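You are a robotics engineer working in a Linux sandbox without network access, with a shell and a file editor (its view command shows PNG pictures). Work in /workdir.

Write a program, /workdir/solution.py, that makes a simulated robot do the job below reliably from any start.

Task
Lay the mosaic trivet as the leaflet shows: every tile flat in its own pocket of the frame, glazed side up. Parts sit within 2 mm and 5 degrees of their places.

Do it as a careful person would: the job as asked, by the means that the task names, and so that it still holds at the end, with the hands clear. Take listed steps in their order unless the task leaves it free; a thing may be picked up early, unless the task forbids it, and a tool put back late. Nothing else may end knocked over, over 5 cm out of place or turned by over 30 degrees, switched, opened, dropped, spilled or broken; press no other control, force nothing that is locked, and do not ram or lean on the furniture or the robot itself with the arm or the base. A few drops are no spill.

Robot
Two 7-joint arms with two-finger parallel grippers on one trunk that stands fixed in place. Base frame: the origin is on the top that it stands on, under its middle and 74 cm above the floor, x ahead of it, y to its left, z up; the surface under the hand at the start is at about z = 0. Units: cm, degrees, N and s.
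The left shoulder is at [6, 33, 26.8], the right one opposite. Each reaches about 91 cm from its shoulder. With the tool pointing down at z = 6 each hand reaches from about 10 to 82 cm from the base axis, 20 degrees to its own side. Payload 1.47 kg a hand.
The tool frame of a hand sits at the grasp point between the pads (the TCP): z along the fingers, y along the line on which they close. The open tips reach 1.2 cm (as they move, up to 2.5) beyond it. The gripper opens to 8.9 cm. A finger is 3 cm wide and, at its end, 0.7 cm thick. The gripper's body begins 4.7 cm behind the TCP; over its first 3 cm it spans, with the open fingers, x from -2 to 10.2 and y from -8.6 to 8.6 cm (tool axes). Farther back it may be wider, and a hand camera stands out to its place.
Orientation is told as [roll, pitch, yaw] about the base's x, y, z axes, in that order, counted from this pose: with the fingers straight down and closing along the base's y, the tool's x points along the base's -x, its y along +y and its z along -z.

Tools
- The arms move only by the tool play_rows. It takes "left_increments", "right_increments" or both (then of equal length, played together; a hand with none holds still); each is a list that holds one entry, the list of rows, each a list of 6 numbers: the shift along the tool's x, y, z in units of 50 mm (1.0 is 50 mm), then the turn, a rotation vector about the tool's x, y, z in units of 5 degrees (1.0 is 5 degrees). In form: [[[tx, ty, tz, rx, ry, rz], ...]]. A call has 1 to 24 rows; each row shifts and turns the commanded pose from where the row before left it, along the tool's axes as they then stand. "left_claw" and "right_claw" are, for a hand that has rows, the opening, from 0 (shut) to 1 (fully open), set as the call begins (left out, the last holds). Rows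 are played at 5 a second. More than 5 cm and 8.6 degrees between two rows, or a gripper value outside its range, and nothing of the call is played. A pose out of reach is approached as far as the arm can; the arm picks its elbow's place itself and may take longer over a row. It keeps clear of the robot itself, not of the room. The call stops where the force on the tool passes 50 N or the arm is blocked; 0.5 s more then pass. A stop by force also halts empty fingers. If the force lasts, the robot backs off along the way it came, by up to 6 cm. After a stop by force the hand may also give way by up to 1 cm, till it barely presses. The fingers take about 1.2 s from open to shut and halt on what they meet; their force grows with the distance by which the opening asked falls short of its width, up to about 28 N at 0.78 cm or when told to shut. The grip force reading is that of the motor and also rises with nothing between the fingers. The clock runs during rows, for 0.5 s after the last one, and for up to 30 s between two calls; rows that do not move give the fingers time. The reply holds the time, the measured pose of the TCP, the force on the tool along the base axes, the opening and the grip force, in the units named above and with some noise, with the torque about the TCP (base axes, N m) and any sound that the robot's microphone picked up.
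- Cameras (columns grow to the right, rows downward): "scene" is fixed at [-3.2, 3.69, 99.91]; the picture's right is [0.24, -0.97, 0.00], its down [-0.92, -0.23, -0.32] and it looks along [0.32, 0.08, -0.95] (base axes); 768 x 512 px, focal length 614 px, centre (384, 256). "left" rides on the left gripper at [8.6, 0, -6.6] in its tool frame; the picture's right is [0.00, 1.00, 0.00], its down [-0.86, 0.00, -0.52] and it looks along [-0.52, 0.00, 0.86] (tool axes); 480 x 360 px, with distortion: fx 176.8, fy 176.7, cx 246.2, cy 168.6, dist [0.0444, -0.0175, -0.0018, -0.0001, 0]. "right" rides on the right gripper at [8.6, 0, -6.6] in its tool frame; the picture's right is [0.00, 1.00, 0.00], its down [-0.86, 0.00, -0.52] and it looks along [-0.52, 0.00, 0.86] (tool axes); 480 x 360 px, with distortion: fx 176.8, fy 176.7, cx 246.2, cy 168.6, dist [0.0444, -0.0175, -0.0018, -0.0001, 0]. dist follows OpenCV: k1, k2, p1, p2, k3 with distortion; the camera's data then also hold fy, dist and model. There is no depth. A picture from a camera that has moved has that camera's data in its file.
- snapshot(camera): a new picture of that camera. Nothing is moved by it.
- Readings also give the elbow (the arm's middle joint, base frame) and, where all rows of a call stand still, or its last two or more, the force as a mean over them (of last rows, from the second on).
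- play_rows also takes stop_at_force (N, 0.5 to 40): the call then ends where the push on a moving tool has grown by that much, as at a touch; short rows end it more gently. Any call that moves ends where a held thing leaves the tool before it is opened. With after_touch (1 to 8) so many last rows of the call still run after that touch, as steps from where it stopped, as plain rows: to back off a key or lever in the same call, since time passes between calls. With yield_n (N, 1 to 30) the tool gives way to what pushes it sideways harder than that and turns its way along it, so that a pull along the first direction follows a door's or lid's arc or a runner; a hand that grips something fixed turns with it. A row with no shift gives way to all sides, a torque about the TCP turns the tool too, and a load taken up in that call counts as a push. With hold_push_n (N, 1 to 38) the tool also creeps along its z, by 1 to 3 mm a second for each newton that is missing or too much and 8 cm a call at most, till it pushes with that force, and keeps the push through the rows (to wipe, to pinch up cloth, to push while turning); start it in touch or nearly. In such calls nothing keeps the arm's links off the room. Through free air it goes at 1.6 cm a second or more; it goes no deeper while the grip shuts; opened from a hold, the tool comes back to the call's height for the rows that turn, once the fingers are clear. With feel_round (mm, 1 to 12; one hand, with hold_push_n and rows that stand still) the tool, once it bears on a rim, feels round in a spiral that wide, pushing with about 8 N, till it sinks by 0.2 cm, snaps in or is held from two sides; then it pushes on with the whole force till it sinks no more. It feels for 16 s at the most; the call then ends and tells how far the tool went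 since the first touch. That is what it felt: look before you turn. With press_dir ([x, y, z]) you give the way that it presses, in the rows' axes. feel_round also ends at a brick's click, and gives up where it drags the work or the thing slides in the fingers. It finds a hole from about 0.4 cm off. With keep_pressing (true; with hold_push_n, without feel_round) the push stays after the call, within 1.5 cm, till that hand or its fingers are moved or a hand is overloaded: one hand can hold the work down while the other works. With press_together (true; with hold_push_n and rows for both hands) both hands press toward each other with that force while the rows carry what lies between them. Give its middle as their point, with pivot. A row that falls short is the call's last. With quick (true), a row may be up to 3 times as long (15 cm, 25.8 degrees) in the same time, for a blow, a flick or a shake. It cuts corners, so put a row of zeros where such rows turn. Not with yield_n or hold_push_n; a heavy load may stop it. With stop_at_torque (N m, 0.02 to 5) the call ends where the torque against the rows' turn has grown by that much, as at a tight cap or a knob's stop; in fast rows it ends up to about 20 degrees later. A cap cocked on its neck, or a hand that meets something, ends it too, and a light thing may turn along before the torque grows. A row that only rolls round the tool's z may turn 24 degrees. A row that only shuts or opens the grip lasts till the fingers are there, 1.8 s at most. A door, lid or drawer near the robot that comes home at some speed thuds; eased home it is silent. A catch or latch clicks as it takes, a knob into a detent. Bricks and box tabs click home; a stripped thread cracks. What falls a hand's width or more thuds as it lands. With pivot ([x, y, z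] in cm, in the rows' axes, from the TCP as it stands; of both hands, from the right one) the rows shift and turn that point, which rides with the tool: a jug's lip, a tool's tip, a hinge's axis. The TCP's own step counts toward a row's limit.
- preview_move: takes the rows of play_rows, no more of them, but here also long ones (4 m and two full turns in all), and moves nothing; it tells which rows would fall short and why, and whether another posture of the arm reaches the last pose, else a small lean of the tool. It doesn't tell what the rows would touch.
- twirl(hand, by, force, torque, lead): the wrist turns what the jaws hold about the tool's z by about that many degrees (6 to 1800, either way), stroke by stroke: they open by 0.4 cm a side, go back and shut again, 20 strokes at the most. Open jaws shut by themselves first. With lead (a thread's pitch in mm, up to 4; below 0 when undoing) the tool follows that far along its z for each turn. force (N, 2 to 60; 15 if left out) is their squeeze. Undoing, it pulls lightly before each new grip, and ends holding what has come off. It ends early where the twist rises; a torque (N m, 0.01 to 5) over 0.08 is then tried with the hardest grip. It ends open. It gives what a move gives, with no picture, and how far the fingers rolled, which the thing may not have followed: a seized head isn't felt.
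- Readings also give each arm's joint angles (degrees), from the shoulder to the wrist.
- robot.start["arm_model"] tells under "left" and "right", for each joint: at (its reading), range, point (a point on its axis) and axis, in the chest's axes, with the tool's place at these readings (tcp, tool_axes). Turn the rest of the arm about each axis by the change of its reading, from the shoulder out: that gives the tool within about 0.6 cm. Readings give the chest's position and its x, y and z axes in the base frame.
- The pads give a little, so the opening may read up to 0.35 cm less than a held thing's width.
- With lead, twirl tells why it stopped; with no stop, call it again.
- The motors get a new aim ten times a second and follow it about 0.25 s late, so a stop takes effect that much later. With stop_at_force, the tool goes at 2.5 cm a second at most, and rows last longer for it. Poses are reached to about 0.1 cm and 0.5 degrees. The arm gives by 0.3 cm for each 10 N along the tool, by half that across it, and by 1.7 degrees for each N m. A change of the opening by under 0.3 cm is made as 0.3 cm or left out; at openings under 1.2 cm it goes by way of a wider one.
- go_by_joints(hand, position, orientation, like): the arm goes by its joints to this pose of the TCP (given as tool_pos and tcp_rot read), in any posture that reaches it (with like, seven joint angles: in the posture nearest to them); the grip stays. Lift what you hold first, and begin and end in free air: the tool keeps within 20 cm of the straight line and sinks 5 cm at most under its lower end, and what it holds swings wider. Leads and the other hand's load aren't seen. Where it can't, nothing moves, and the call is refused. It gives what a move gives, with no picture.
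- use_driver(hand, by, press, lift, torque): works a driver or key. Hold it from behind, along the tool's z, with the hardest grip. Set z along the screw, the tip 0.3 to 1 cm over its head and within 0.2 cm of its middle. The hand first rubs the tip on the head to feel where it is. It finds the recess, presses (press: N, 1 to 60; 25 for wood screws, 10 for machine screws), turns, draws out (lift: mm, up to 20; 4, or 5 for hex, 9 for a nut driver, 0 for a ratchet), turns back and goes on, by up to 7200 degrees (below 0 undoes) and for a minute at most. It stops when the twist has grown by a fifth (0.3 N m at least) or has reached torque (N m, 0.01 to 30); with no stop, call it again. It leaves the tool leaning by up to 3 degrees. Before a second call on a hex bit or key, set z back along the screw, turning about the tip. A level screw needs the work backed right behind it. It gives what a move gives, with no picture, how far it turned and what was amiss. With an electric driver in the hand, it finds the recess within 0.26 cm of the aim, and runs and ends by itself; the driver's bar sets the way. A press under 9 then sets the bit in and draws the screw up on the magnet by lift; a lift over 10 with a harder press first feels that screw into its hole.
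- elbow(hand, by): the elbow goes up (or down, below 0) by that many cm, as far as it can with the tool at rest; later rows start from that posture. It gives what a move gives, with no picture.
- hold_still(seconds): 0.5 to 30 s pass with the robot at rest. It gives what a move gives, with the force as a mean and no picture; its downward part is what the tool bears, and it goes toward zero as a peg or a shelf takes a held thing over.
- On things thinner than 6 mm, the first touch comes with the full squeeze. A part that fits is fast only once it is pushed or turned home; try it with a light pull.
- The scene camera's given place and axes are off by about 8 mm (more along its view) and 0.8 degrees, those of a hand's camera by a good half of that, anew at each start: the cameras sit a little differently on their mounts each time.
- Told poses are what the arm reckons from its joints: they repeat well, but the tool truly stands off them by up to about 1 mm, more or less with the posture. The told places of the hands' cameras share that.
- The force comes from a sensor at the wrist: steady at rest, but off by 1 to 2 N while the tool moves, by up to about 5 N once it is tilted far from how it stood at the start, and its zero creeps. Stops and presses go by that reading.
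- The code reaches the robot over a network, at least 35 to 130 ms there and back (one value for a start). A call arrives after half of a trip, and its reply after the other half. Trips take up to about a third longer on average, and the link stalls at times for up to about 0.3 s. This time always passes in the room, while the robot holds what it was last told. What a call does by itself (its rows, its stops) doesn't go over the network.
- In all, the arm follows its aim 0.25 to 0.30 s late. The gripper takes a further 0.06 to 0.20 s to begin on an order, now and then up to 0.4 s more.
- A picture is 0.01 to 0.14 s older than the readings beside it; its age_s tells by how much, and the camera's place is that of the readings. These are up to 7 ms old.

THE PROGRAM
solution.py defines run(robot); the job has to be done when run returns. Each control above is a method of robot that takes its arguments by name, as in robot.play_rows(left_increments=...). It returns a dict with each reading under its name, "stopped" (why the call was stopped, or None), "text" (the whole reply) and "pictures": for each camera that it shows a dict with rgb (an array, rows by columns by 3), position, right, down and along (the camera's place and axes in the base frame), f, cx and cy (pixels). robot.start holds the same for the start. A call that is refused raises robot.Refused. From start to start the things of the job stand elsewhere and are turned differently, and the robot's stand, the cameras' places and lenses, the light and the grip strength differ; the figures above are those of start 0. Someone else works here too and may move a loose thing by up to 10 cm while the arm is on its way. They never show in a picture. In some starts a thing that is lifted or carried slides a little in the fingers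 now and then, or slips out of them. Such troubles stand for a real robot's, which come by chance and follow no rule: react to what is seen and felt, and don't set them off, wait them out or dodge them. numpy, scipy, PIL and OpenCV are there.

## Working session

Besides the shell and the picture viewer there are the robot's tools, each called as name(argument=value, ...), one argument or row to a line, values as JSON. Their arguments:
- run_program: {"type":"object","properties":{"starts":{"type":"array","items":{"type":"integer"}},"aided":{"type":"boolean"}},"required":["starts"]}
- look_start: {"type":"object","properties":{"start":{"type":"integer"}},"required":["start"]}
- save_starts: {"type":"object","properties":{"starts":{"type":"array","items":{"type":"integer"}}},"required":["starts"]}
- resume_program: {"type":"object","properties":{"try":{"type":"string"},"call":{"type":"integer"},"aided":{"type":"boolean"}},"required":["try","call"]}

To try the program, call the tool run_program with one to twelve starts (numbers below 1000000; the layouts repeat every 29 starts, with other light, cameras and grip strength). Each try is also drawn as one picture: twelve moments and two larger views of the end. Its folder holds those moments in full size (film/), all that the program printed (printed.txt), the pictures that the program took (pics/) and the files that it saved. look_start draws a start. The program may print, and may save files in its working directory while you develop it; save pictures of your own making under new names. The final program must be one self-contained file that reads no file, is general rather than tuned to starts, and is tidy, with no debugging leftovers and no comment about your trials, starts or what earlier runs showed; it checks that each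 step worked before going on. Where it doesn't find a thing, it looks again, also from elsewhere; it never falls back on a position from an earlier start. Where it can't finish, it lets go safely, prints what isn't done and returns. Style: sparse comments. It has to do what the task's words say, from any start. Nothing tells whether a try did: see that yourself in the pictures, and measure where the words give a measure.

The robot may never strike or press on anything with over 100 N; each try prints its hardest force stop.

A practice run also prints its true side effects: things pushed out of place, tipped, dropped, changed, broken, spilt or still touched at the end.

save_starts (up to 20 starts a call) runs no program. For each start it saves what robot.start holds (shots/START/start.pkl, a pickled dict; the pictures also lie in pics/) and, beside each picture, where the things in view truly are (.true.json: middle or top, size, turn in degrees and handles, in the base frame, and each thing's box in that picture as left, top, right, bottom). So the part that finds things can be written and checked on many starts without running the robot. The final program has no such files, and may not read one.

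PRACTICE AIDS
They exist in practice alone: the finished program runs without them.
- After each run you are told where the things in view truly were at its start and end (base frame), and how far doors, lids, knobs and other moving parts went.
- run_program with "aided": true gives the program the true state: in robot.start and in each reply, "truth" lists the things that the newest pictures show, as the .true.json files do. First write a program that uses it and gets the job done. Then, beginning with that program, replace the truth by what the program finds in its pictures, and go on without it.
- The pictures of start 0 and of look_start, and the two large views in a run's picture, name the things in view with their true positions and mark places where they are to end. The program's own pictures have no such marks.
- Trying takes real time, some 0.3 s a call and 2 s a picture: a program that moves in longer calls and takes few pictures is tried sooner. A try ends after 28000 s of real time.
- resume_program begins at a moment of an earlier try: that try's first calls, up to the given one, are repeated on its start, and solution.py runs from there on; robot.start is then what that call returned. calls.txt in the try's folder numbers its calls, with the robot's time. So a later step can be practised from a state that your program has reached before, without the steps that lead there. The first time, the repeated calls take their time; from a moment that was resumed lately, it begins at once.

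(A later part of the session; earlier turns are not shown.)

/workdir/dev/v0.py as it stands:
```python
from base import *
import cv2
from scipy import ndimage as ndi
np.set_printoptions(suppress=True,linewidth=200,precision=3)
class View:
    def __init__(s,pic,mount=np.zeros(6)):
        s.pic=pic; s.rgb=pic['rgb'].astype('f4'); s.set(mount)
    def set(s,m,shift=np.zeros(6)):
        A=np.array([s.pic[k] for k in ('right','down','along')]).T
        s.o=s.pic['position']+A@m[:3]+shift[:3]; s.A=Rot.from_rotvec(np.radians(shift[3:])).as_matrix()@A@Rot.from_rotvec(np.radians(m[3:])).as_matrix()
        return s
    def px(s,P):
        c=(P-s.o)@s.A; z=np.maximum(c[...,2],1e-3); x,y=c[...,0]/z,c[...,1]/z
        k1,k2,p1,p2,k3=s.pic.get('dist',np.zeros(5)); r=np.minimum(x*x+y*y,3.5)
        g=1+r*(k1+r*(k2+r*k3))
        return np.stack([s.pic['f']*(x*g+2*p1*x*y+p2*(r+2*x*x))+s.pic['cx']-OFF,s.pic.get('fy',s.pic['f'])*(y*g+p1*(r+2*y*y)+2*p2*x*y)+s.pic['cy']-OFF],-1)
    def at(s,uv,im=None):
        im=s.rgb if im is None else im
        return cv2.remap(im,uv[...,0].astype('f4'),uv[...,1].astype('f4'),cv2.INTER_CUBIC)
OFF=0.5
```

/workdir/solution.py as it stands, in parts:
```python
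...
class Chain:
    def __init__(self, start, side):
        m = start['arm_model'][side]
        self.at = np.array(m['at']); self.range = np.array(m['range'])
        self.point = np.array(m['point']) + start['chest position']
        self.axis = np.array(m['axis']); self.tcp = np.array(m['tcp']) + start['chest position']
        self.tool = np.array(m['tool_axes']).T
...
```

run_program(
  starts=[0],
  aided=true,
)

```text
start 0: the program ran to its end; ended at 83 s after 82 calls; force stops 0; side effects: none; picture: runs/007_start0/film.png
truly, at the start (base frame, cm): trivet frame middle [36.0, 15.0, 1.1], turned -90.0 degrees; large black tile middle [42.7, 48.7, 0.9], turned -4.0 degrees; large white tile middle [43.4, -2.4, 0.9], turned -86.0 degrees; large grey tile middle [27.3, 33.3, 0.9], turned -88.0 degrees; large black tile middle [27.8, -17.7, 0.9], turned 6.0 degrees; oblong white tile middle [42.7, 33.3, 0.9], turned -84.0 degrees; oblong black tile middle [46.5, -9.0, 0.9], turned -91.0 degrees; oblong white tile middle [26.0, 40.2, 0.9], turned 152.0 degrees; oblong black tile middle [31.0, -9.7, 0.9], turned 29.0 degrees; oblong white tile middle [30.4, 51.7, 0.9], turned 89.0 degrees; oblong grey tile middle [28.0, -2.3, 0.9], turned -7.0 degrees; small grey tile middle [40.6, 39.7, 0.9], turned 170.0 degrees; small grey tile middle [42.0, -12.2, 0.9], turned -126.0 degrees; small white tile middle [35.5, 45.5, 0.9], turned 106.0 degrees; small grey tile middle [35.7, -2.4, 0.9], turned -97.0 degrees; small black tile middle [35.0, 33.3, 0.9], turned -86.0 degrees
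truly, at the end (base frame, cm): trivet frame middle [36.0, 15.0, 1.1], turned -90.0 degrees; large black tile middle [42.7, 48.7, 0.9], turned -4.0 degrees; large white tile middle [43.4, -2.4, 0.9], turned -86.0 degrees; large grey tile middle [27.3, 33.3, 0.9], turned -88.0 degrees; large black tile middle [27.8, -17.7, 0.9], turned 6.0 degrees; oblong white tile middle [42.7, 33.3, 0.9], turned -84.0 degrees; oblong black tile middle [46.5, -9.0, 0.9], turned -91.0 degrees; oblong white tile middle [26.0, 40.2, 0.9], turned 152.0 degrees; oblong black tile middle [31.0, -9.7, 0.9], turned 29.0 degrees; oblong white tile middle [30.4, 51.7, 0.9], turned 89.0 degrees; oblong grey tile middle [28.0, -2.3, 0.9], turned -7.0 degrees; small grey tile middle [40.6, 39.7, 0.9], turned 170.0 degrees; small grey tile middle [42.0, -12.2, 0.9], turned -126.0 degrees; small white tile middle [35.5, 45.5, 0.9], turned 106.0 degrees; small grey tile middle [35.7, -2.4, 0.9], turned -97.0 degrees; small black tile middle [35.0, 33.3, 0.9], turned -86.0 degrees
> [ 0.03 -0.02  1.04] err [ 0.03 -0.08  0.04] [0.1 0.1 0.2] 56.7
dnslow [0.   0.06 0.  ] [0 0 0] -> [0.03 0.01 0.03] err [ 0.03 -0.05  0.03] [0.  0.1 0.1] 59.2
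up [0.   0.09 1.  ] [0 0 0] -> [-0.02  0.06  1.05] err [-0.02 -0.03  0.05] [0.1 0.1 0.1] 60.0
dnslow [0.   0.09 0.  ] [0 0 0] -> [0.05 0.03 0.08] err [ 0.05 -0.06  0.08] [0.  0.1 0.1] 62.5
up [0.   0.12 1.  ] [0 0 0] -> [0.01 0.05 1.01] err [ 0.01 -0.07  0.01] [0.1 0.1 0.1] 63.3
dnslow [0.   0.12 0.  ] [0 0 0] -> [0.03 0.08 0.03] err [ 0.03 -0.04  0.03] [0.  0.1 0.1] 65.8
stair [0. 0. 1.] [0 0 0] -> [ 0.03 -0.07  1.04] err [ 0.03 -0.07  0.04] [0.1 0.1 0.2] 66.6
stair [0.   0.   0.85] [0 0 0] -> [ 0.04 -0.05  0.92] err [ 0.04 -0.05  0.07] [0.1 0.1 0.1] 67.4
stair [0.  0.  0.7] [0 0 0] -> [ 0.01 -0.04  0.75] err [ 0.01 -0.04  0.05] [0.1 0.1 0.1] 68.3
stair [0.   0.   0.55] [0 0 0] -> [ 0.02 -0.03  0.62] err [ 0.02 -0.03  0.07] [0.1 0.1 0.1] 69.2
stair [0.  0.  0.4] [0 0 0] -> [ 0.03 -0.06  0.42] err [ 0.03 -0.06  0.02] [0.  0.1 0.1] 70.0
stair [0.   0.   0.25] [0 0 0] -> [ 0.02 -0.07  0.32] err [ 0.02 -0.07  0.07] [0.  0.1 0.1] 70.8
stair [0.  0.  0.1] [0 0 0] -> [ 0.01 -0.08  0.07] err [ 0.01 -0.08 -0.03] [0.  0.1 0.1] 71.7
stair [ 0.    0.   -0.05] [0 0 0] -> [ 0.01 -0.05 -0.02] err [ 0.01 -0.05  0.03] [0.  0.1 0.1] 72.5
stair [ 0.   0.  -0.2] [0 0 0] -> [ 0.04 -0.07 -0.13] err [ 0.04 -0.07  0.07] [0.  0.1 0.1] 73.4
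stair [ 0.    0.   -0.35] [0 0 0] -> [ 0.02 -0.08 -0.38] err [ 0.02 -0.08 -0.03] [0.  0.1 0.1] 74.2
stair2 [ 0. -0.  1.] [0 0 0] -> [-0.01 -0.09  1.03] err [-0.01 -0.09  0.03] [0.1 0.1 0.1] 75.2
stair2 [ 0.02 -0.02  0.85] [0 0 0] -> [ 0.   -0.07  0.91] err [-0.02 -0.05  0.06] [0.  0.1 0.1] 76.0
stair2 [ 0.04 -0.04  0.7 ] [0 0 0] -> [ 0.07 -0.06  0.8 ] err [ 0.03 -0.02  0.1 ] [0.1 0.1 0.1] 76.9
stair2 [ 0.06 -0.06  0.55] [0 0 0] -> [ 0.13 -0.15  0.57] err [ 0.07 -0.09  0.02] [0.  0.1 0.1] 77.7
stair2 [ 0.08 -0.08  0.4 ] [0 0 0] -> [ 0.12 -0.15  0.46] err [ 0.04 -0.07  0.06] [0.  0.1 0.1] 78.6
stair2 [ 0.1  -0.1   0.25] [0 0 0] -> [ 0.12 -0.17  0.24] err [ 0.02 -0.07 -0.01] [0.  0.1 0.1] 79.4
stair2 [ 0.12 -0.12  0.1 ] [0 0 0] -> [ 0.12 -0.17  0.14] err [-0.   -0.05  0.04] [0.  0.1 0.1] 80.2
stair2 [ 0.14 -0.14 -0.05] [0 0 0] -> [ 0.13 -0.17  0.05] err [-0.01 -0.03  0.1 ] [0.  0.1 0.1] 81.1
stair2 [ 0.16 -0.16 -0.2 ] [0 0 0] -> [ 0.16 -0.25 -0.19] err [-0.   -0.09  0.01] [0.1 0.1 0.1] 82.0
stair2 [ 0.18 -0.18 -0.35] [0 0 0] -> [ 0.2  -0.23 -0.3 ] err [ 0.02 -0.05  0.05] [0.1 0.1 0.1] 82.8
```

```bash
cd /workdir; cat runs/007_start0/printed.txt
```

```text
 [0 0 0] [0 0 0] -> [ 0.   -0.13 -0.08] err [ 0.   -0.13 -0.08] [-0.2  0.1  0. ] 5.9
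 [0 0 0] [0 0 0] -> [-0.01 -0.1  -0.06] err [-0.01 -0.1  -0.06] [0.1 0.1 0.1] 6.7
 [0 0 0] [0 0 0] -> [-0.01 -0.1  -0.06] err [-0.01 -0.1  -0.06] [0.  0.1 0.1] 8.6
x [0.04 0.   0.  ] [0 0 0] -> [ 0.09 -0.08 -0.04] err [ 0.05 -0.08 -0.04] [0.  0.1 0.1] 9.4
x [0.08 0.   0.  ] [0 0 0] -> [ 0.08 -0.07 -0.03] err [-0.   -0.07 -0.03] [0.  0.1 0.1] 10.2
x [0.12 0.   0.  ] [0 0 0] -> [ 0.08 -0.07 -0.03] err [-0.04 -0.07 -0.03] [0.1 0.1 0.1] 11.1
x [0.16 0.   0.  ] [0 0 0] -> [ 0.18 -0.03 -0.05] err [ 0.02 -0.03 -0.05] [0.1 0.1 0.1] 11.9
x [0.2 0.  0. ] [0 0 0] -> [ 0.18 -0.03 -0.05] err [-0.02 -0.03 -0.05] [0.  0.1 0.1] 12.8
x [0.24 0.   0.  ] [0 0 0] -> [ 0.18 -0.03 -0.05] err [-0.06 -0.03 -0.05] [0.1 0.1 0.1] 13.6
x [0.28 0.   0.  ] [0 0 0] -> [ 0.3   0.   -0.04] err [ 0.02  0.   -0.04] [0.1 0.1 0.1] 14.5
x [0.24 0.   0.  ] [0 0 0] -> [ 0.3  -0.01 -0.04] err [ 0.06 -0.01 -0.04] [0.  0.1 0.1] 15.3
x [0.2 0.  0. ] [0 0 0] -> [ 0.18 -0.03 -0.05] err [-0.02 -0.03 -0.05] [0.  0.1 0.1] 16.2
x [0.16 0.   0.  ] [0 0 0] -> [ 0.19 -0.02 -0.04] err [ 0.03 -0.02 -0.04] [0.1 0.1 0.1] 17.0
x [0.12 0.   0.  ] [0 0 0] -> [ 0.19 -0.02 -0.05] err [ 0.07 -0.02 -0.05] [0.  0.1 0.1] 17.9
x [0.08 0.   0.  ] [0 0 0] -> [ 0.1  -0.04  0.07] err [ 0.02 -0.04  0.07] [0.1 0.1 0.1] 18.7
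x [0.04 0.   0.  ] [0 0 0] -> [ 0.1  -0.04  0.06] err [ 0.06 -0.04  0.06] [0.  0.1 0.1] 19.6
x [0. 0. 0.] [0 0 0] -> [-0.01 -0.08  0.04] err [-0.01 -0.08  0.04] [0.1 0.1 0.1] 20.4
y [0.   0.04 0.  ] [0 0 0] -> [-0.01 -0.08  0.04] err [-0.01 -0.12  0.04] [0.1 0.1 0.1] 21.2
y [0.   0.08 0.  ] [0 0 0] -> [-0.02 -0.01  0.02] err [-0.02 -0.09  0.02] [0.  0.1 0.1] 22.1
y [0.   0.12 0.  ] [0 0 0] -> [-0.02 -0.01  0.03] err [-0.02 -0.13  0.03] [0.1 0.1 0.1] 22.9
y [0.   0.16 0.  ] [0 0 0] -> [0.05 0.15 0.01] err [ 0.05 -0.01  0.01] [0.1 0.1 0.1] 23.8
y [0.  0.2 0. ] [0 0 0] -> [0.05 0.14 0.02] err [ 0.05 -0.06  0.02] [0.1 0.1 0.1] 24.6
y [0.   0.24 0.  ] [0 0 0] -> [0.05 0.14 0.02] err [ 0.05 -0.1   0.02] [0.1 0.1 0.1] 25.5
y [0.   0.28 0.  ] [0 0 0] -> [0.02 0.23 0.04] err [ 0.02 -0.05  0.04] [0.  0.1 0.1] 26.3
y [0.   0.24 0.  ] [0 0 0] -> [0.02 0.22 0.04] err [ 0.02 -0.02  0.04] [0.1 0.1 0.1] 27.2
y [0.  0.2 0. ] [0 0 0] -> [ 0.04  0.09 -0.01] err [ 0.04 -0.11 -0.01] [0.  0.1 0.1] 28.0
y [0.   0.16 0.  ] [0 0 0] -> [0.04 0.11 0.  ] err [ 0.04 -0.05  0.  ] [0.1 0.1 0.1] 28.9
y [0.   0.12 0.  ] [0 0 0] -> [0.04 0.1  0.  ] err [ 0.04 -0.02  0.  ] [0.  0.1 0.1] 29.7
y [0.   0.08 0.  ] [0 0 0] -> [0.06 0.04 0.04] err [ 0.06 -0.04  0.04] [0.1 0.1 0.1] 30.6
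y [0.   0.04 0.  ] [0 0 0] -> [0.05 0.05 0.03] err [0.05 0.01 0.03] [0.1 0.1 0.1] 31.4
y [0. 0. 0.] [0 0 0] -> [-0.02 -0.09  0.02] err [-0.02 -0.09  0.02] [0.1 0.1 0.1] 32.2
yaw [0 0 0] [0.  0.  0.2] -> [-0.02 -0.09  0.01] err [-0.02 -0.09  0.01] [ 0.   0.1 -0.1] 33.1
yaw [0 0 0] [0.  0.  0.4] -> [-0.02 -0.09  0.01] err [-0.02 -0.09  0.01] [ 0.1  0.1 -0.3] 33.9
yaw [0 0 0] [0.  0.  0.6] -> [-0.02 -0.09  0.01] err [-0.02 -0.09  0.01] [ 0.1  0.1 -0. ] 34.8
yaw [0 0 0] [0.  0.  0.8] -> [-0.02 -0.09  0.01] err [-0.02 -0.09  0.01] [ 0.1  0.1 -0.2] 35.6
yaw [0 0 0] [0. 0. 1.] -> [-0.02 -0.09  0.  ] err [-0.02 -0.09  0.  ] [0.  0.1 0.1] 36.5
yaw [0 0 0] [0.  0.  0.8] -> [-0.02 -0.08  0.01] err [-0.02 -0.08  0.01] [ 0.1  0.1 -0.2] 37.3
yaw [0 0 0] [0.  0.  0.6] -> [-0.02 -0.09  0.  ] err [-0.02 -0.09  0.  ] [ 0.1  0.1 -0. ] 38.2
yaw [0 0 0] [0.  0.  0.4] -> [-0.02 -0.09  0.  ] err [-0.02 -0.09  0.  ] [0.1 0.1 0.2] 39.0
yaw [0 0 0] [0.  0.  0.2] -> [-0.03 -0.09  0.  ] err [-0.03 -0.09  0.  ] [ 0.1  0.1 -0.1] 39.9
yaw [0 0 0] [0. 0. 0.] -> [-0.03 -0.09  0.  ] err [-0.03 -0.09  0.  ] [0.1 0.1 0.1] 40.7
up [0. 0. 1.] [0 0 0] -> [ 0.05 -0.11  0.96] err [ 0.05 -0.11 -0.04] [0.1 0.1 0.1] 41.5
dn [0. 0. 0.] [0 0 0] -> [ 0.05 -0.09 -0.02] err [ 0.05 -0.09 -0.02] [0.  0.1 0.1] 42.4
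up [0.03 0.   1.  ] [0 0 0] -> [ 0.03 -0.07  0.97] err [ 0.   -0.07 -0.03] [0.1 0.1 0.1] 43.2
dn [0.03 0.   0.  ] [0 0 0] -> [ 0.   -0.05 -0.05] err [-0.03 -0.05 -0.05] [0.  0.1 0.1] 44.1
up [0.06 0.   1.  ] [0 0 0] -> [ 0.07 -0.06  1.01] err [ 0.01 -0.06  0.01] [0.1 0.1 0.2] 44.9
dn [0.06 0.   0.  ] [0 0 0] -> [ 0.1  -0.06 -0.02] err [ 0.04 -0.06 -0.02] [0.  0.1 0.1] 45.8
up [0.09 0.   1.  ] [0 0 0] -> [ 0.14 -0.05  0.98] err [ 0.05 -0.05 -0.02] [0.1 0.1 0.2] 46.6
dn [0.09 0.   0.  ] [0 0 0] -> [ 0.06 -0.09  0.01] err [-0.03 -0.09  0.01] [0.  0.1 0.1] 47.5
up [0.12 0.   1.  ] [0 0 0] -> [ 0.19 -0.07  0.98] err [ 0.07 -0.07 -0.02] [0.1 0.1 0.1] 48.3
dn [0.12 0.   0.  ] [0 0 0] -> [ 0.13 -0.04  0.01] err [ 0.01 -0.04  0.01] [0.  0.1 0.1] 49.2
up [0. 0. 1.] [0 0 0] -> [ 0.03 -0.11  0.99] err [ 0.03 -0.11 -0.01] [0.1 0.1 0.1] 50.1
dnslow [0. 0. 0.] [0 0 0] -> [ 0.02 -0.06 -0.06] err [ 0.02 -0.06 -0.06] [0.  0.1 0.1] 52.6
up [0.   0.03 1.  ] [0 0 0] -> [-0.02 -0.08  1.02] err [-0.02 -0.11  0.02] [0.1 0.1 0.1] 53.4
dnslow [0.   0.03 0.  ] [0 0 0] -> [ 0.05 -0.03 -0.02] err [ 0.05 -0.06 -0.02] [0.  0.1 0.1] 55.9
up [0.   0.06 1.  ] [0 0 0] -> [ 0.03 -0.02  1.04] err [ 0.03 -0.08  0.04] [0.1 0.1 0.2] 56.7
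dnslow [0.   0.06 0.  ] [0 0 0] -> [0.03 0.01 0.03] err [ 0.03 -0.05  0.03] [0.  0.1 0.1] 59.2
up [0.   0.09 1.  ] [0 0 0] -> [-0.02  0.06  1.05] err [-0.02 -0.03  0.05] [0.1 0.1 0.1] 60.0
dnslow [0.   0.09 0.  ] [0 0 0] -> [0.05 0.03 0.08] err [ 0.05 -0.06  0.08] [0.  0.1 0.1] 62.5
up [0.   0.12 1.  ] [0 0 0] -> [0.01 0.05 1.01] err [ 0.01 -0.07  0.01] [0.1 0.1 0.1] 63.3
dnslow [0.   0.12 0.  ] [0 0 0] -> [0.03 0.08 0.03] err [ 0.03 -0.04  0.03] [0.  0.1 0.1] 65.8
stair [0. 0. 1.] [0 0 0] -> [ 0.03 -0.07  1.04] err [ 0.03 -0.07  0.04] [0.1 0.1 0.2] 66.6
stair [0.   0.   0.85] [0 0 0] -> [ 0.04 -0.05  0.92] err [ 0.04 -0.05  0.07] [0.1 0.1 0.1] 67.4
stair [0.  0.  0.7] [0 0 0] -> [ 0.01 -0.04  0.75] err [ 0.01 -0.04  0.05] [0.1 0.1 0.1] 68.3
stair [0.   0.   0.55] [0 0 0] -> [ 0.02 -0.03  0.62] err [ 0.02 -0.03  0.07] [0.1 0.1 0.1] 69.2
stair [0.  0.  0.4] [0 0 0] -> [ 0.03 -0.06  0.42] err [ 0.03 -0.06  0.02] [0.  0.1 0.1] 70.0
stair [0.   0.   0.25] [0 0 0] -> [ 0.02 -0.07  0.32] err [ 0.02 -0.07  0.07] [0.  0.1 0.1] 70.8
stair [0.  0.  0.1] [0 0 0] -> [ 0.01 -0.08  0.07] err [ 0.01 -0.08 -0.03] [0.  0.1 0.1] 71.7
stair [ 0.    0.   -0.05] [0 0 0] -> [ 0.01 -0.05 -0.02] err [ 0.01 -0.05  0.03] [0.  0.1 0.1] 72.5
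stair [ 0.   0.  -0.2] [0 0 0] -> [ 0.04 -0.07 -0.13] err [ 0.04 -0.07  0.07] [0.  0.1 0.1] 73.4
stair [ 0.    0.   -0.35] [0 0 0] -> [ 0.02 -0.08 -0.38] err [ 0.02 -0.08 -0.03] [0.  0.1 0.1] 74.2
stair2 [ 0. -0.  1.] [0 0 0] -> [-0.01 -0.09  1.03] err [-0.01 -0.09  0.03] [0.1 0.1 0.1] 75.2
stair2 [ 0.02 -0.02  0.85] [0 0 0] -> [ 0.   -0.07  0.91] err [-0.02 -0.05  0.06] [0.  0.1 0.1] 76.0
stair2 [ 0.04 -0.04  0.7 ] [0 0 0] -> [ 0.07 -0.06  0.8 ] err [ 0.03 -0.02  0.1 ] [0.1 0.1 0.1] 76.9
stair2 [ 0.06 -0.06  0.55] [0 0 0] -> [ 0.13 -0.15  0.57] err [ 0.07 -0.09  0.02] [0.  0.1 0.1] 77.7
stair2 [ 0.08 -0.08  0.4 ] [0 0 0] -> [ 0.12 -0.15  0.46] err [ 0.04 -0.07  0.06] [0.  0.1 0.1] 78.6
stair2 [ 0.1  -0.1   0.25] [0 0 0] -> [ 0.12 -0.17  0.24] err [ 0.02 -0.07 -0.01] [0.  0.1 0.1] 79.4
stair2 [ 0.12 -0.12  0.1 ] [0 0 0] -> [ 0.12 -0.17  0.14] err [-0.   -0.05  0.04] [0.  0.1 0.1] 80.2
stair2 [ 0.14 -0.14 -0.05] [0 0 0] -> [ 0.13 -0.17  0.05] err [-0.01 -0.03  0.1 ] [0.  0.1 0.1] 81.1
stair2 [ 0.16 -0.16 -0.2 ] [0 0 0] -> [ 0.16 -0.25 -0.19] err [-0.   -0.09  0.01] [0.1 0.1 0.1] 82.0
stair2 [ 0.18 -0.18 -0.35] [0 0 0] -> [ 0.2  -0.23 -0.3 ] err [ 0.02 -0.05  0.05] [0.1 0.1 0.1] 82.8
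```

```bash
cd /workdir/dev; cat > leaf.py <<'EOF'
from v0 import *
g,M,F,S,keep=pickle.load(open('ba.pkl','rb'))
log=pickle.load(open('../runs/005_start2/log.pkl','rb'))
V=[View(r['pictures'][c],M[0]) for t,c,r in log if t=='leaf']
def ray(v,uv):
    p=v.pic;K=np.array([[p['f'],0,p['cx']-.5],[0,p.get('fy',p['f']),p['cy']-.5],[0,0,1]])
    n=cv2.undistortPoints(np.array(uv,float).reshape(-1,1,2),K,p.get('dist',np.zeros(5))).reshape(-1,2)
    d=np.c_[n,np.ones(len(n))]@v.A.T; return d/np.linalg.norm(d,axis=1)[:,None]
def tri(vs,uvs):
    A=np.zeros((3,3));b=np.zeros(3)
    for v,uv in zip(vs,uvs):
        d=ray(v,uv)[0];Q=np.eye(3)-np.outer(d,d);A+=Q;b+=Q@v.o
    P=np.linalg.solve(A,b);return P,max(np.linalg.norm(v.px(P)-uv) for v,uv in zip(vs,uvs))
sift=cv2.SIFT_create()
k=[sift.detectAndCompute(cv2.cvtColor(v.pic['rgb'],cv2.COLOR_RGB2GRAY),None) for v in V]
ms=[m for m,n in cv2.BFMatcher().knnMatch(k[0][1],k[1][1],k=2) if m.distance<.8*n.distance]
T=[tri(V,[np.array(k[0][0][m.queryIdx].pt)-.25,np.array(k[1][0][m.trainIdx].pt)-.25]) for m in ms]
P=np.array([p for p,e in T if e<.7 and p[2]>1 and 45<p[0]<65]);print(len(P))
for it in range(3):
    c=np.linalg.lstsq(np.c_[np.ones(len(P)),P[:,1]-20,P[:,2]],P[:,0],rcond=None)[0];e=np.c_[np.ones(len(P)),P[:,1]-20,P[:,2]]@c-P[:,0];P=P[abs(e)<2*e.std()]
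print(c,e.std(),np.degrees(np.arctan(c[1:])))
o=np.array([c[0],20,0]);a=-np.array([c[1],1,0]);a/=np.linalg.norm(a);n=np.array([1,-c[1],-c[2]]);n/=np.linalg.norm(n);b=np.cross(a,n);b*=np.sign(b[2])
u,w=np.meshgrid(np.arange(-25,25,.05),np.arange(32,-3,-.05))
Q=o+u[...,None]*a+w[...,None]*b
cv2.imwrite('../v/a.png',np.vstack([v.at(v.px(Q)) for v in V])[:,:,::-1].clip(0,255).astype('u1'))
sv=[View(pickle.load(open(f'../shots/{i}/start.pkl','rb'))['pictures']['scene']) for i in (0,2,16)]
print(tri(sv,[[427,400],[296,391],[213,391]]))
EOF
python3 leaf.py
```

```text
151
[46.533  0.     0.581] 0.06973298443782919 [ 0.012 30.147]
(array([ 6.949, -0.134, 10.553]), np.float64(1.8887736160882682))
```

View /workdir/v/a.png

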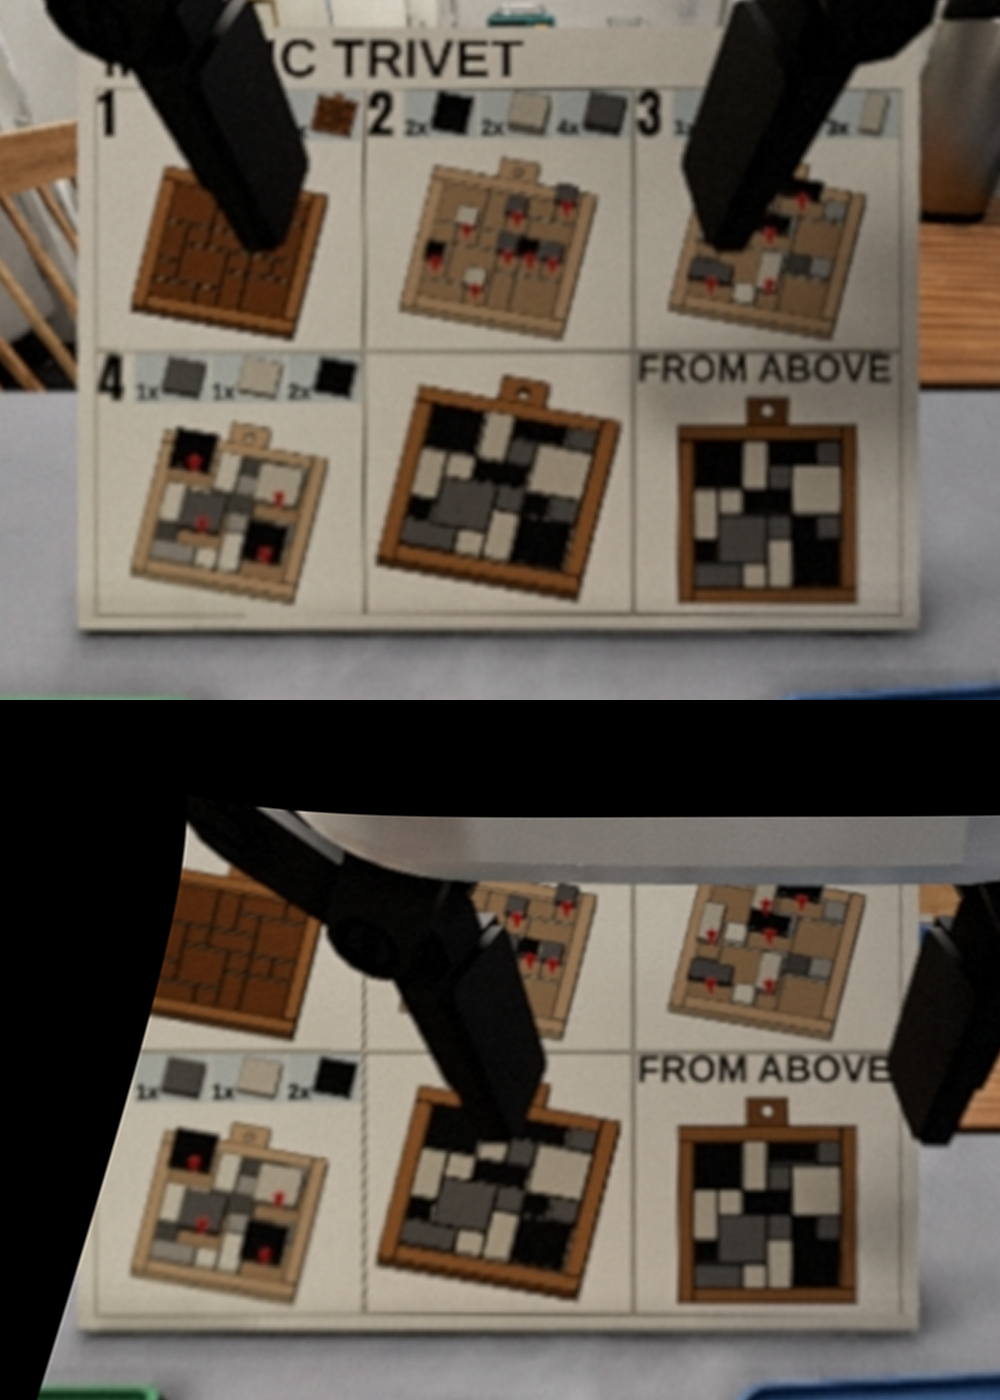

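```bash
cd /workdir; df -h . | tail -1; cat > dev/p1.py <<'EOF'
"""Lay the mosaic trivet as its leaflet shows: small tiles first, then oblong, then large."""
from dataclasses import dataclass
from itertools import product

import cv2
import numpy as np
from scipy import ndimage
from scipy.spatial.transform import Rotation

# Sizes of the kit and of the gripper. Lengths are in cm and angles in degrees throughout.
CELLS, PITCH, JOINT, THICK = 6, 2.6, 0.2, 1.0
OUTER, INNER = 9.4, 7.85
RIM_HEIGHT, POCKET_DEPTH, RIB_HEIGHT = 2.1, 0.6, 0.4
TRAY_FLOOR = 0.4
SIZES = {(1, 1): 'small', (2, 1): 'oblong', (2, 2): 'large'}
CARD_WIDTH, CARD_HEIGHT, CARD_LEAN = 42.0, 30.6, 30.0
PLAN_UP, PLAN_RIGHT, PLAN_SCALE = 6.33, 13.38, 0.4745
TIP_REACH = ([0.0, 2.4, 3.4, 5.0, 6.0, 8.9], [2.47, 2.48, 2.43, 2.25, 2.08, 1.2])
FULL_OPEN = 8.9

TRAVEL = 6.8
DOWN = np.diag([-1.0, 1.0, -1.0, 1.0])
SIDES = np.array([[1.0, 0, 0], [0, 1, 0], [-1, 0, 0], [0, -1, 0]])


class Setback(Exception):
    """A step did not work out."""


# ---------------------------------------------------------------- geometry

def pose(x=0.0, y=0.0, z=0.0, yaw=0.0):
    c, s = np.cos(np.radians(yaw)), np.sin(np.radians(yaw))
    return np.array([[c, -s, 0, x], [s, c, 0, y], [0, 0, 1, z], [0, 0, 0, 1.0]])


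def twist(v):
    """The pose given by a shift v[:3] and a rotation vector v[3:]."""
    T = pose(*v[:3])
    T[:3, :3] = cv2.Rodrigues(np.radians(np.asarray(v[3:], float)))[0]
    return T


def untwist(T):
    return np.r_[T[:3, 3], Rotation.from_matrix(T[:3, :3]).as_rotvec(degrees=True)]


def between(A, B):
    return np.linalg.inv(A) @ B


def apply(T, points):
    return np.asarray(points, float) @ T[:3, :3].T + T[:3, 3]


def yaw_of(T):
    return np.degrees(np.arctan2(T[1, 0], T[0, 0]))


def tilt_of(T):
    return np.degrees(np.arccos(min(1.0, T[2, 2])))


def level(T, z):
    return pose(T[0, 3], T[1, 3], z, yaw_of(T))


def apart(A, B):
    return np.linalg.norm(A[:2, 3] - B[:2, 3])


def grid(xs, ys, zs=(0.0,)):
    return np.stack(np.meshgrid(xs, ys, zs, indexing='ij'), -1).reshape(-1, 3)


def span(half, step):
    return np.arange(-round(half / step), round(half / step) + 1) * step


def tip_reach(opening):
    return np.interp(opening, *TIP_REACH)


def solve(misses, spread, start=None, soft=0.5):
    """Robust least squares of pixel misses; spread is each unknown's likely size."""
    spread = np.asarray(spread, float)
    x = np.zeros(len(spread)) if start is None else start.copy()
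    prior = (0.4 / spread) ** 2
    for _ in range(3):
        r = misses(x)
        J = np.stack([misses(x + d) - r for d in np.eye(len(x)) * 1e-4], 1) * 1e4
        step = np.zeros(len(x))
        for scale in (8, 4, 2, 1, 1):
            w = 1 / (1 + ((r + J @ step) / (soft * scale)) ** 2)
            step = -np.linalg.solve(J.T @ (J * w[:, None]) + np.diag(prior), J.T @ (w * r) + prior * x)
        x = x + step
    return x


# ---------------------------------------------------------------- pictures

class View:
    """A picture with its camera; `seen` is false where the hand hides the room."""

    def __init__(self, picture, mount=np.eye(4)):
        self.picture = picture
        self.rgb = np.asarray(picture['rgb'], np.float32)
        self.told = pose(*picture['position'])
        self.told[:3, :3] = np.array([picture[k] for k in ('right', 'down', 'along')]).T
        self.camera = self.told @ mount
        self.seen = np.zeros(self.rgb.shape[:2], np.float32)
        self.seen[4:-4, 4:-4] = 1

    def pixels(self, points, camera=None):
        camera = self.camera if camera is None else camera
        p = self.picture
        local = (points - camera[:3, 3]) @ camera[:3, :3]
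        depth = np.maximum(local[..., 2], 0.3)
        x, y = local[..., 0] / depth, local[..., 1] / depth
        k1, k2, p1, p2, k3 = p.get('dist', [0] * 5)
        r = np.minimum(x * x + y * y, 3.5)
        gain = 1 + r * (k1 + r * (k2 + r * k3))
        u = x * gain + 2 * p1 * x * y + p2 * (r + 2 * x * x)
        v = y * gain + 2 * p2 * x * y + p1 * (r + 2 * y * y)
        return np.stack([p['f'] * u + p['cx'], p.get('fy', p['f']) * v + p['cy']], -1) - 0.5

    def hide(self, points):
        hull = cv2.convexHull(self.pixels(points).clip(-3000, 3000).astype(np.int32))
        cv2.fillConvexPoly(self.seen, hull, 0)

    def shows(self, points):
        return sample(self.seen, self.pixels(points)) > 0.99

    def colours(self, points):
        return sample(self.rgb, self.pixels(points))

    def across(self, points, along, outward, reach):
        """Colour profiles across an edge: its pixels, its normals, the offsets and the slopes."""
        uv = self.pixels(points)
        d = self.pixels(points + 0.01 * along) - uv
        normal = d[:, ::-1] * [-1, 1] / (np.linalg.norm(d, axis=1, keepdims=True) + 1e-9)
        normal *= np.sign(((self.pixels(points + 0.01 * outward) - uv) * normal).sum(1))[:, None]
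        s = span(reach + 3, 0.25)
        profile = sample(self.rgb, uv[:, None] + s[:, None] * normal[:, None], cv2.INTER_CUBIC)
        slope = 4 * ndimage.gaussian_filter1d(profile, 2.5, axis=1, order=1)
        return uv, normal, s[12:-12], slope[:, 12:-12]


def sample(image, uv, how=cv2.INTER_LINEAR):
    flat = uv.reshape(-1, uv.shape[-2], 2).astype(np.float32)
    return cv2.remap(image, flat, None, how).reshape(uv.shape[:-1] + image.shape[2:])


@dataclass
class Edges:
    """Points of a model, and where one picture shows the edges through them."""
    view: View
    points: np.ndarray
    uv: np.ndarray
    normal: np.ndarray

    @classmethod
    def at_peaks(cls, view, points, uv, normal, s, strength, least):
        k = strength.argmax(1).clip(1, len(s) - 2)
        a, b, c = (strength[np.arange(len(k)), k + i] for i in (-1, 0, 1))
        offset = s[k] + 0.125 * (a - c) / np.minimum(a - 2 * b + c, -1e-6)
        good = (b > least) & (b >= a) & (b >= c) & (sample(view.seen, uv) > 0.99)
        return cls(view, points[good], (uv + offset[:, None] * normal)[good], normal[good])

    def misses(self, T, camera=None):
        return ((self.view.pixels(apply(T, self.points), camera) - self.uv) * self.normal).sum(1)


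# ---------------------------------------------------------------- frame and leaflet
# A frame's pose lies in the middle of its rim's top, with x toward the handle.

def search_frame(view, planes, reach_x, reach_y):
    """The best match of a wooden rim with a handle on any of these planes: (score, pose)."""
    step = 0.4
    x, y = np.meshgrid(span(12.8, step), span(12.8, step), indexing='ij')
    ring = np.maximum(abs(x), abs(y))
    tab = (np.minimum(abs(x), abs(y)) < 1.8) & (ring > OUTER) & (ring < 11.8)
    wood = (ring > INNER) & (ring < OUTER) | tab & (x > OUTER)
    around = ((ring > OUTER) & (ring < 11) | tab) & ~wood
    template = (wood / wood.sum() - around / around.sum()).astype(np.float32)
    red, blue = view.rgb[..., 0], view.rgb[..., 2]
    woody = np.clip((red - blue) / (red + blue + 20) * 4 - 0.35, 0, 1)
    woody = (woody - 0.4) * view.seen
    xs, ys = span(reach_x + 12.8, step), span(reach_y + 12.8, step)
    points = grid(xs, ys).reshape(len(xs), len(ys), 3)
    best = (-1.0, None)
    for plane in planes:
        scores = cv2.matchTemplate(sample(woody, view.pixels(apply(plane, points))), template, cv2.TM_CCORR)
        if scores.max() > best[0]:
            i, j = np.array(np.unravel_index(scores.argmax(), scores.shape)) + len(x) // 2
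            best = (float(scores.max()), plane @ pose(xs[i], ys[j]))
    return best


def spot_frame(view, x, y, reach):
    return search_frame(view, [pose(x, y, RIM_HEIGHT, yaw) for yaw in range(0, 360, 3)], reach, reach)


def rim_edges(view, T, reach):
    outward = np.repeat(SIDES, 40, 0)
    along = np.cross([0, 0, 1], outward)
    points = outward * OUTER + along * np.tile(np.linspace(-8.6, 8.6, 40), 4)[:, None]
    bare = (outward[:, 0] < 1) | (abs(points[:, 1]) > 3.6)
    points, along, outward = points[bare], along[bare] @ T[:3, :3].T, outward[bare] @ T[:3, :3].T
    uv, normal, s, slope = view.across(apply(T, points), along, outward, reach)
    return Edges.at_peaks(view, points, uv, normal, s, slope[..., 2] - slope[..., 0], 5)


def fit_rim(view, guess, spread, reaches=(8, 3, 2)):
    """The frame's pose near a guess, or None if the picture does not bear it out."""
    x = np.zeros(6)
    for reach in reaches:
        edges = rim_edges(view, guess @ twist(x), reach)
        x = solve(lambda d: edges.misses(guess @ twist(d)), spread, x, reach / 6)
    T = guess @ twist(x)
    hits = edges.points[abs(edges.misses(T)) < 0.7]
    per_side = (hits @ SIDES.T > OUTER - 0.1).sum(0)
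    return T if len(hits) >= 25 and min(per_side[::2].sum(), per_side[1::2].sum()) >= 4 else None


def fit_mount(views, frames):
    """How a camera sits on its hand, from the frame's pose as each of its views shows it."""
    edges = [rim_edges(view, T, 2) for view, T in zip(views, frames)]

    def misses(x):
        mount, shifts = twist(x[:6]), x[9:].reshape(-1, 6)
        T = frames[-1] @ pose(x[6], x[7], 0, x[8])
        return np.concatenate([e.misses(T @ twist(d), e.view.told @ mount) for e, d in zip(edges, shifts)])

    x = solve(misses, [0.6] * 6 + [2, 2, 4] + ([0.02] * 3 + [0.05] * 3) * len(views))
    if abs(x[9:].reshape(-1, 6)[:, :3]).max() > 0.12 or np.mean(abs(misses(x)) < 0.7) < 0.85:
        raise Setback('the views of the frame disagree')
    return twist(x[:6]), frames[-1] @ pose(x[6], x[7], 0, x[8])


@dataclass(eq=False)
class Pocket:
    """Its pose is that of the laid tile's top within the frame, with x along the longer side."""
    cells: tuple
    pose: np.ndarray
    shade: str = ''
    filled: bool = False


def read_pockets(views, frame):
    """Join the cells of the frame's grid that no rib parts."""
    joined = np.zeros((2 * CELLS - 1,) * 2, bool)
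    joined[::2, ::2] = True
    for i, j in np.argwhere(np.indices(joined.shape).sum(0) % 2):
        x, y = (np.array([i, j]) - CELLS + 1) * PITCH / 2
        rib = frame @ pose(x, y, RIB_HEIGHT - POCKET_DEPTH, 0 if i % 2 else 90)
        points = apply(rib, grid(span(0.5, 0.05), span(0.8, 0.1))).reshape(21, 17, 3)
        pale = [(v.colours(points) @ [-0.3, 0, 1]).mean(1) for v in views if v.shows(points).all()]
        if not pale:
            raise Setback('part of the frame is hidden')
        joined[i, j] = np.median([p[6:15].max() - max(p[0], p[-1]) for p in pale]) < 15
    pockets = []
    for box in ndimage.find_objects(ndimage.label(joined)[0]):
        cells = [(s.stop - s.start + 1) // 2 for s in box]
        x, y = [(s.start + s.stop + 1 - 2 * CELLS) * PITCH / 4 for s in box]
        place = pose(x, y, THICK - POCKET_DEPTH, 90 * (cells[1] > cells[0]))
        pockets.append(Pocket((max(cells), min(cells)), place))
    if any(p.cells not in SIZES for p in pockets) or sum(np.prod(p.cells) for p in pockets) != CELLS ** 2:
        raise Setback('the pockets are not clear')
    return pockets


# The leaflet's pose lies in the middle of its foot, with x away from the reader.
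CARD_FACE = twist([0, 0, 0, 0, CARD_LEAN - 90, 0])
CARD_PLAN = CARD_FACE @ pose(PLAN_UP, -PLAN_RIGHT) @ np.diag([PLAN_SCALE] * 3 + [1])


def read_leaflet(view, near, pockets):
    """Give each pocket the shade that the drawing from above has; returns the leaflet's pose."""
    feet = [near @ pose(yaw=yaw) @ pose(x) for yaw in span(30, 5) for x in span(13, 0.65)]
    score, plan = search_frame(view, [foot @ CARD_PLAN for foot in feet], 0.8, 44)
    plan = fit_rim(view, plan, [2, 2, 2, 5, 1, 3], (4, 2, 2)) if score > 0.35 else None
    if plan is None:
        raise Setback('the leaflet is not in sight')
    patches = [apply(plan @ p.pose @ pose(z=-p.pose[2, 3]), grid(span(0.6, 0.3), span(0.6, 0.3)) * [*p.cells, 0])
               for p in pockets]
    light = np.array([view.colours(patch).mean(1) for patch in patches])
    light = (light - light.mean(1).min()) / np.ptp(light.mean(1))
    print('plan', round(score, 2), np.sort(light.mean(1)).round(2), light.std(1).max())
    if light.std(1).max() > 0.08 or not all(view.shows(patch).all() for patch in patches):
        raise Setback('the leaflet does not match the pockets')
    for pocket, value in zip(pockets, light.mean(1)):
        pocket.shade = 'white' if value > 0.65 else 'grey' if value > 0.16 else 'black'
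    return level(plan @ np.linalg.inv(CARD_PLAN), 0)


EOF
cat > dev/p3.py <<'EOF'
# ---------------------------------------------------------------- arms
# A hand's pose lies at the TCP, with z up the fingers and x away from its camera.

class Arm:
    def __init__(self, robot, side):
        self.robot, self.side = robot, side
        model = robot.start['arm_model'][side]
        self.base = np.array(model['point'][0][:2])
        self.sense = round(model['axis'][0][2])
        self.mount = np.eye(4)
        self.flipped = None
        self.parked = False
        self.read(robot.start)
        self.aim = self.hand

    def read(self, reply):
        self.hand = pose(*reply[self.side + '_tool_pos'])
        self.hand[:3, :3] = Rotation.from_euler('xyz', reply[self.side + '_tcp_rot'], degrees=True).as_matrix()
        self.opening = reply[self.side + '_opening']
        self.push = reply[self.side + '_wrist_force'][2]
        self.elbow = np.array(reply[self.side + '_elbow'])
        return reply

    def polar(self, T):
        d = T[:2, 3] - self.base
        return np.hypot(*d), np.degrees(np.arctan2(d[1], d[0]))

    def wrist_angle(self, T, flipped):
        return self.sense * (self.polar(T)[1] - yaw_of(T)) - (0 if flipped else 180)

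    def way(self, start, goal, step):
        """Poses from start to goal; the hand never turns through the backward heading."""
        yaws = np.array([yaw_of(start), yaw_of(goal)])
        leans = np.array([untwist(between(level(T, T[2, 3]), T)) for T in (start, goal)])
        shift = goal[:3, 3] - start[:3, 3]
        turn = np.ptp(yaws) + np.linalg.norm(leans[1] - leans[0])
        count = int(max(np.linalg.norm(shift) / step, turn / 8)) + 1
        return [pose(*(start[:3, 3] + t * shift), [1 - t, t] @ yaws) @ twist([1 - t, t] @ leans)
                for t in np.arange(1, count + 1) / count]

    def play(self, path, opening=None, **options):
        """Play poses as rows; returns whether the robot stopped them early."""
        if opening is not None:
            options[self.side + '_claw'] = float(opening / FULL_OPEN)
        for first in range(0, len(path), 24):
            part = [self.aim] + path[first:first + 24]
            rows = [(untwist(DOWN @ between(a, b) @ DOWN) / 5).round(6).tolist() for a, b in zip(part, part[1:])]
            reply = self.read(self.robot.play_rows(**{self.side + '_increments': [rows]}, **options))
            self.aim = self.hand if reply['stopped'] else part[-1]
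            if reply['stopped']:
                return True
        return False

    def move(self, *goals, opening=None, step=4.0, rest=1, **options):
        """Go through free air. The commanded pose is never told, so the readings keep it in step."""
        path = [self.aim]
        for goal in goals:
            path += self.way(path[-1], goal, step)
        self.parked = False
        if self.play(path[1:] + path[-1:] * rest, opening, **options):
            raise Setback('the arm was stopped on its way')
        miss = untwist(between(self.aim, self.hand))
        worst = max(np.linalg.norm(miss[:3]), np.linalg.norm(miss[3:]) / 4)
        self.aim = self.aim @ twist(miss * (1 if worst > 0.3 else 0.35))
        if worst > 0.8:
            raise Setback('the arm fell short')

    def look(self, held=None):
        view = View(self.read(self.robot.snapshot(camera=self.side))['pictures'][self.side], self.mount)
        gap, tip = self.opening / 2, -tip_reach(self.opening)
        margin = 0.7 if np.array_equal(self.mount, np.eye(4)) else 0.15
        outline = [(gap - margin, tip - margin), (gap + 0.9 + margin, tip - margin), (gap - margin, 6),
                   (gap + 2.6 + margin, tip + 4.5), (gap + 4 + margin, 6)]
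        for side in (-1, 1):
            view.hide(apply(self.hand, [(x, side * y, z) for x in (-1.6, 1.6) for y, z in outline]))
        view.hide(apply(self.hand, grid((-2.5, 2), span(9, 1), (3.8, 6))))
        if held is not None:
            view.hide(apply(self.hand, held))
        return view

    def park(self, flipped=None):
        """Wait off to the side. With its wrist flipped over, the arm works close to its own base."""
        heading = -50 * self.sense
        out = pose(*self.base, 0, heading) @ pose(38)
        if not self.parked:
            radius, bearing = self.polar(self.aim)
            slant = yaw_of(self.aim) - bearing if self.flipped is None else 0 if self.flipped else -50 * self.sense
            over = [pose(*self.base, 30, b) @ pose(38, 0, 0, slant) for b in np.linspace(bearing, heading, 4)]
            self.move(level(self.aim, max(self.aim[2, 3], 12)), *over)
        if flipped is not None and flipped != self.flipped:
            yaw = heading if flipped else 0
            like = [-50, 10, 0, 100, 170, -70, 0] if flipped else [-50, -15, 0, 125, 0, 70, -130]
            self.read(self.robot.go_by_joints(hand=self.side, position=[*map(float, out[:2, 3]), 30.0],
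                                              orientation=[0, 0, yaw], like=like))
            self.aim, self.flipped = self.hand, flipped
        self.parked = True


EOF
cat > dev/rec.py <<'EOF'


_run = run


def run(robot):
    import pickle, traceback
    log = []

    class Proxy:
        Refused = robot.Refused
        start = robot.start

        def __getattr__(self, name):
            def call(**kw):
                try:
                    r = getattr(robot, name)(**kw)
                except robot.Refused as e:
                    log.append((name, kw, str(e)))
                    raise
                log.append((name, kw, {**r, 'pictures': {c: {k: v for k, v in p.items() if k != 'rgb'} for c, p in r['pictures'].items()}}))
                return r
            return call
    import builtins
    globals()['print'] = lambda *a: builtins.print('[%d]' % len(log), *a)
    globals()['LOG'] = log
    np.set_printoptions(suppress=True, linewidth=200, precision=3, legacy='1.25')
    try:
        _run(Proxy())
    finally:
        pickle.dump((robot.start, log), open('log.pkl', 'wb'))
EOF
cat > dev/survey.py <<'EOF'
def run(robot):
    L, R = Arm(robot, 'left'), Arm(robot, 'right')
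    L.park(True); print(LOG[-1][2]['left_joint angles'])
    R.park(False); print(LOG[-1][2]['right_joint angles'])
    score, frame = spot_frame(View(robot.snapshot(camera='scene')['pictures']['scene']), 38, 0, 40)
    print('scene', score, untwist(frame))
    for A in (L, R):
        def at(dx, dy, z, yaw): return pose(frame[0, 3], frame[1, 3], z, yaw) @ pose(dx, dy)
        A.move(at(2, 0, 22, 0), at(2, 0, 14, 8), rest=2)
        v = A.look()
        score, frame = spot_frame(v, *frame[:2, 3], 12)
        views, frames = [v], [fit_rim(v, frame, [1, 1, 1, 1, 1, 3])]
        print(score, untwist(frame), untwist(frames[0]))
        for yaw in ([98, 45, -8, -45, -82] if A.flipped else [-8, -45, -82, -128]):
            A.move(at(-1, 0, 8, yaw), rest=2)
            views.append(A.look()); frames.append(fit_rim(views[-1], frame, [1, 1, 1, 1, 1, 3], (22, 10, 4, 2)))
            print(untwist(frames[-1]) if frames[-1] is not None else None)
        A.mount, frame = fit_mount(views, frames + [frame])
        print('mount', untwist(A.mount), untwist(frame))
        for v in views: v.camera = v.told @ A.mount
        pockets = read_pockets(views, frame)
        A.move(at(6, -12, 17, 0) @ twist([0, 0, 0, 0, -20, 0]), rest=2)
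        try:
            print('leaflet', untwist(read_leaflet(A.look(), at(17, 0, 0, 0), pockets)), ''.join(p.shade[0] for p in pockets))
        except Setback as e:
            print(e)
        A.move(at(4, -27 * A.sense, 20, 0) @ pose(yaw=0 if A.flipped else -25), rest=2); A.look()
        A.move(at(9, -27 * A.sense, 16, 0) @ pose(yaw=0 if A.flipped else -25), rest=2); A.look()
        A.park()
EOF
cat dev/p1.py dev/p3.py dev/survey.py dev/rec.py > solution.py
```

```text
/dev/vda        252G  1.6G   80G   2% /
```

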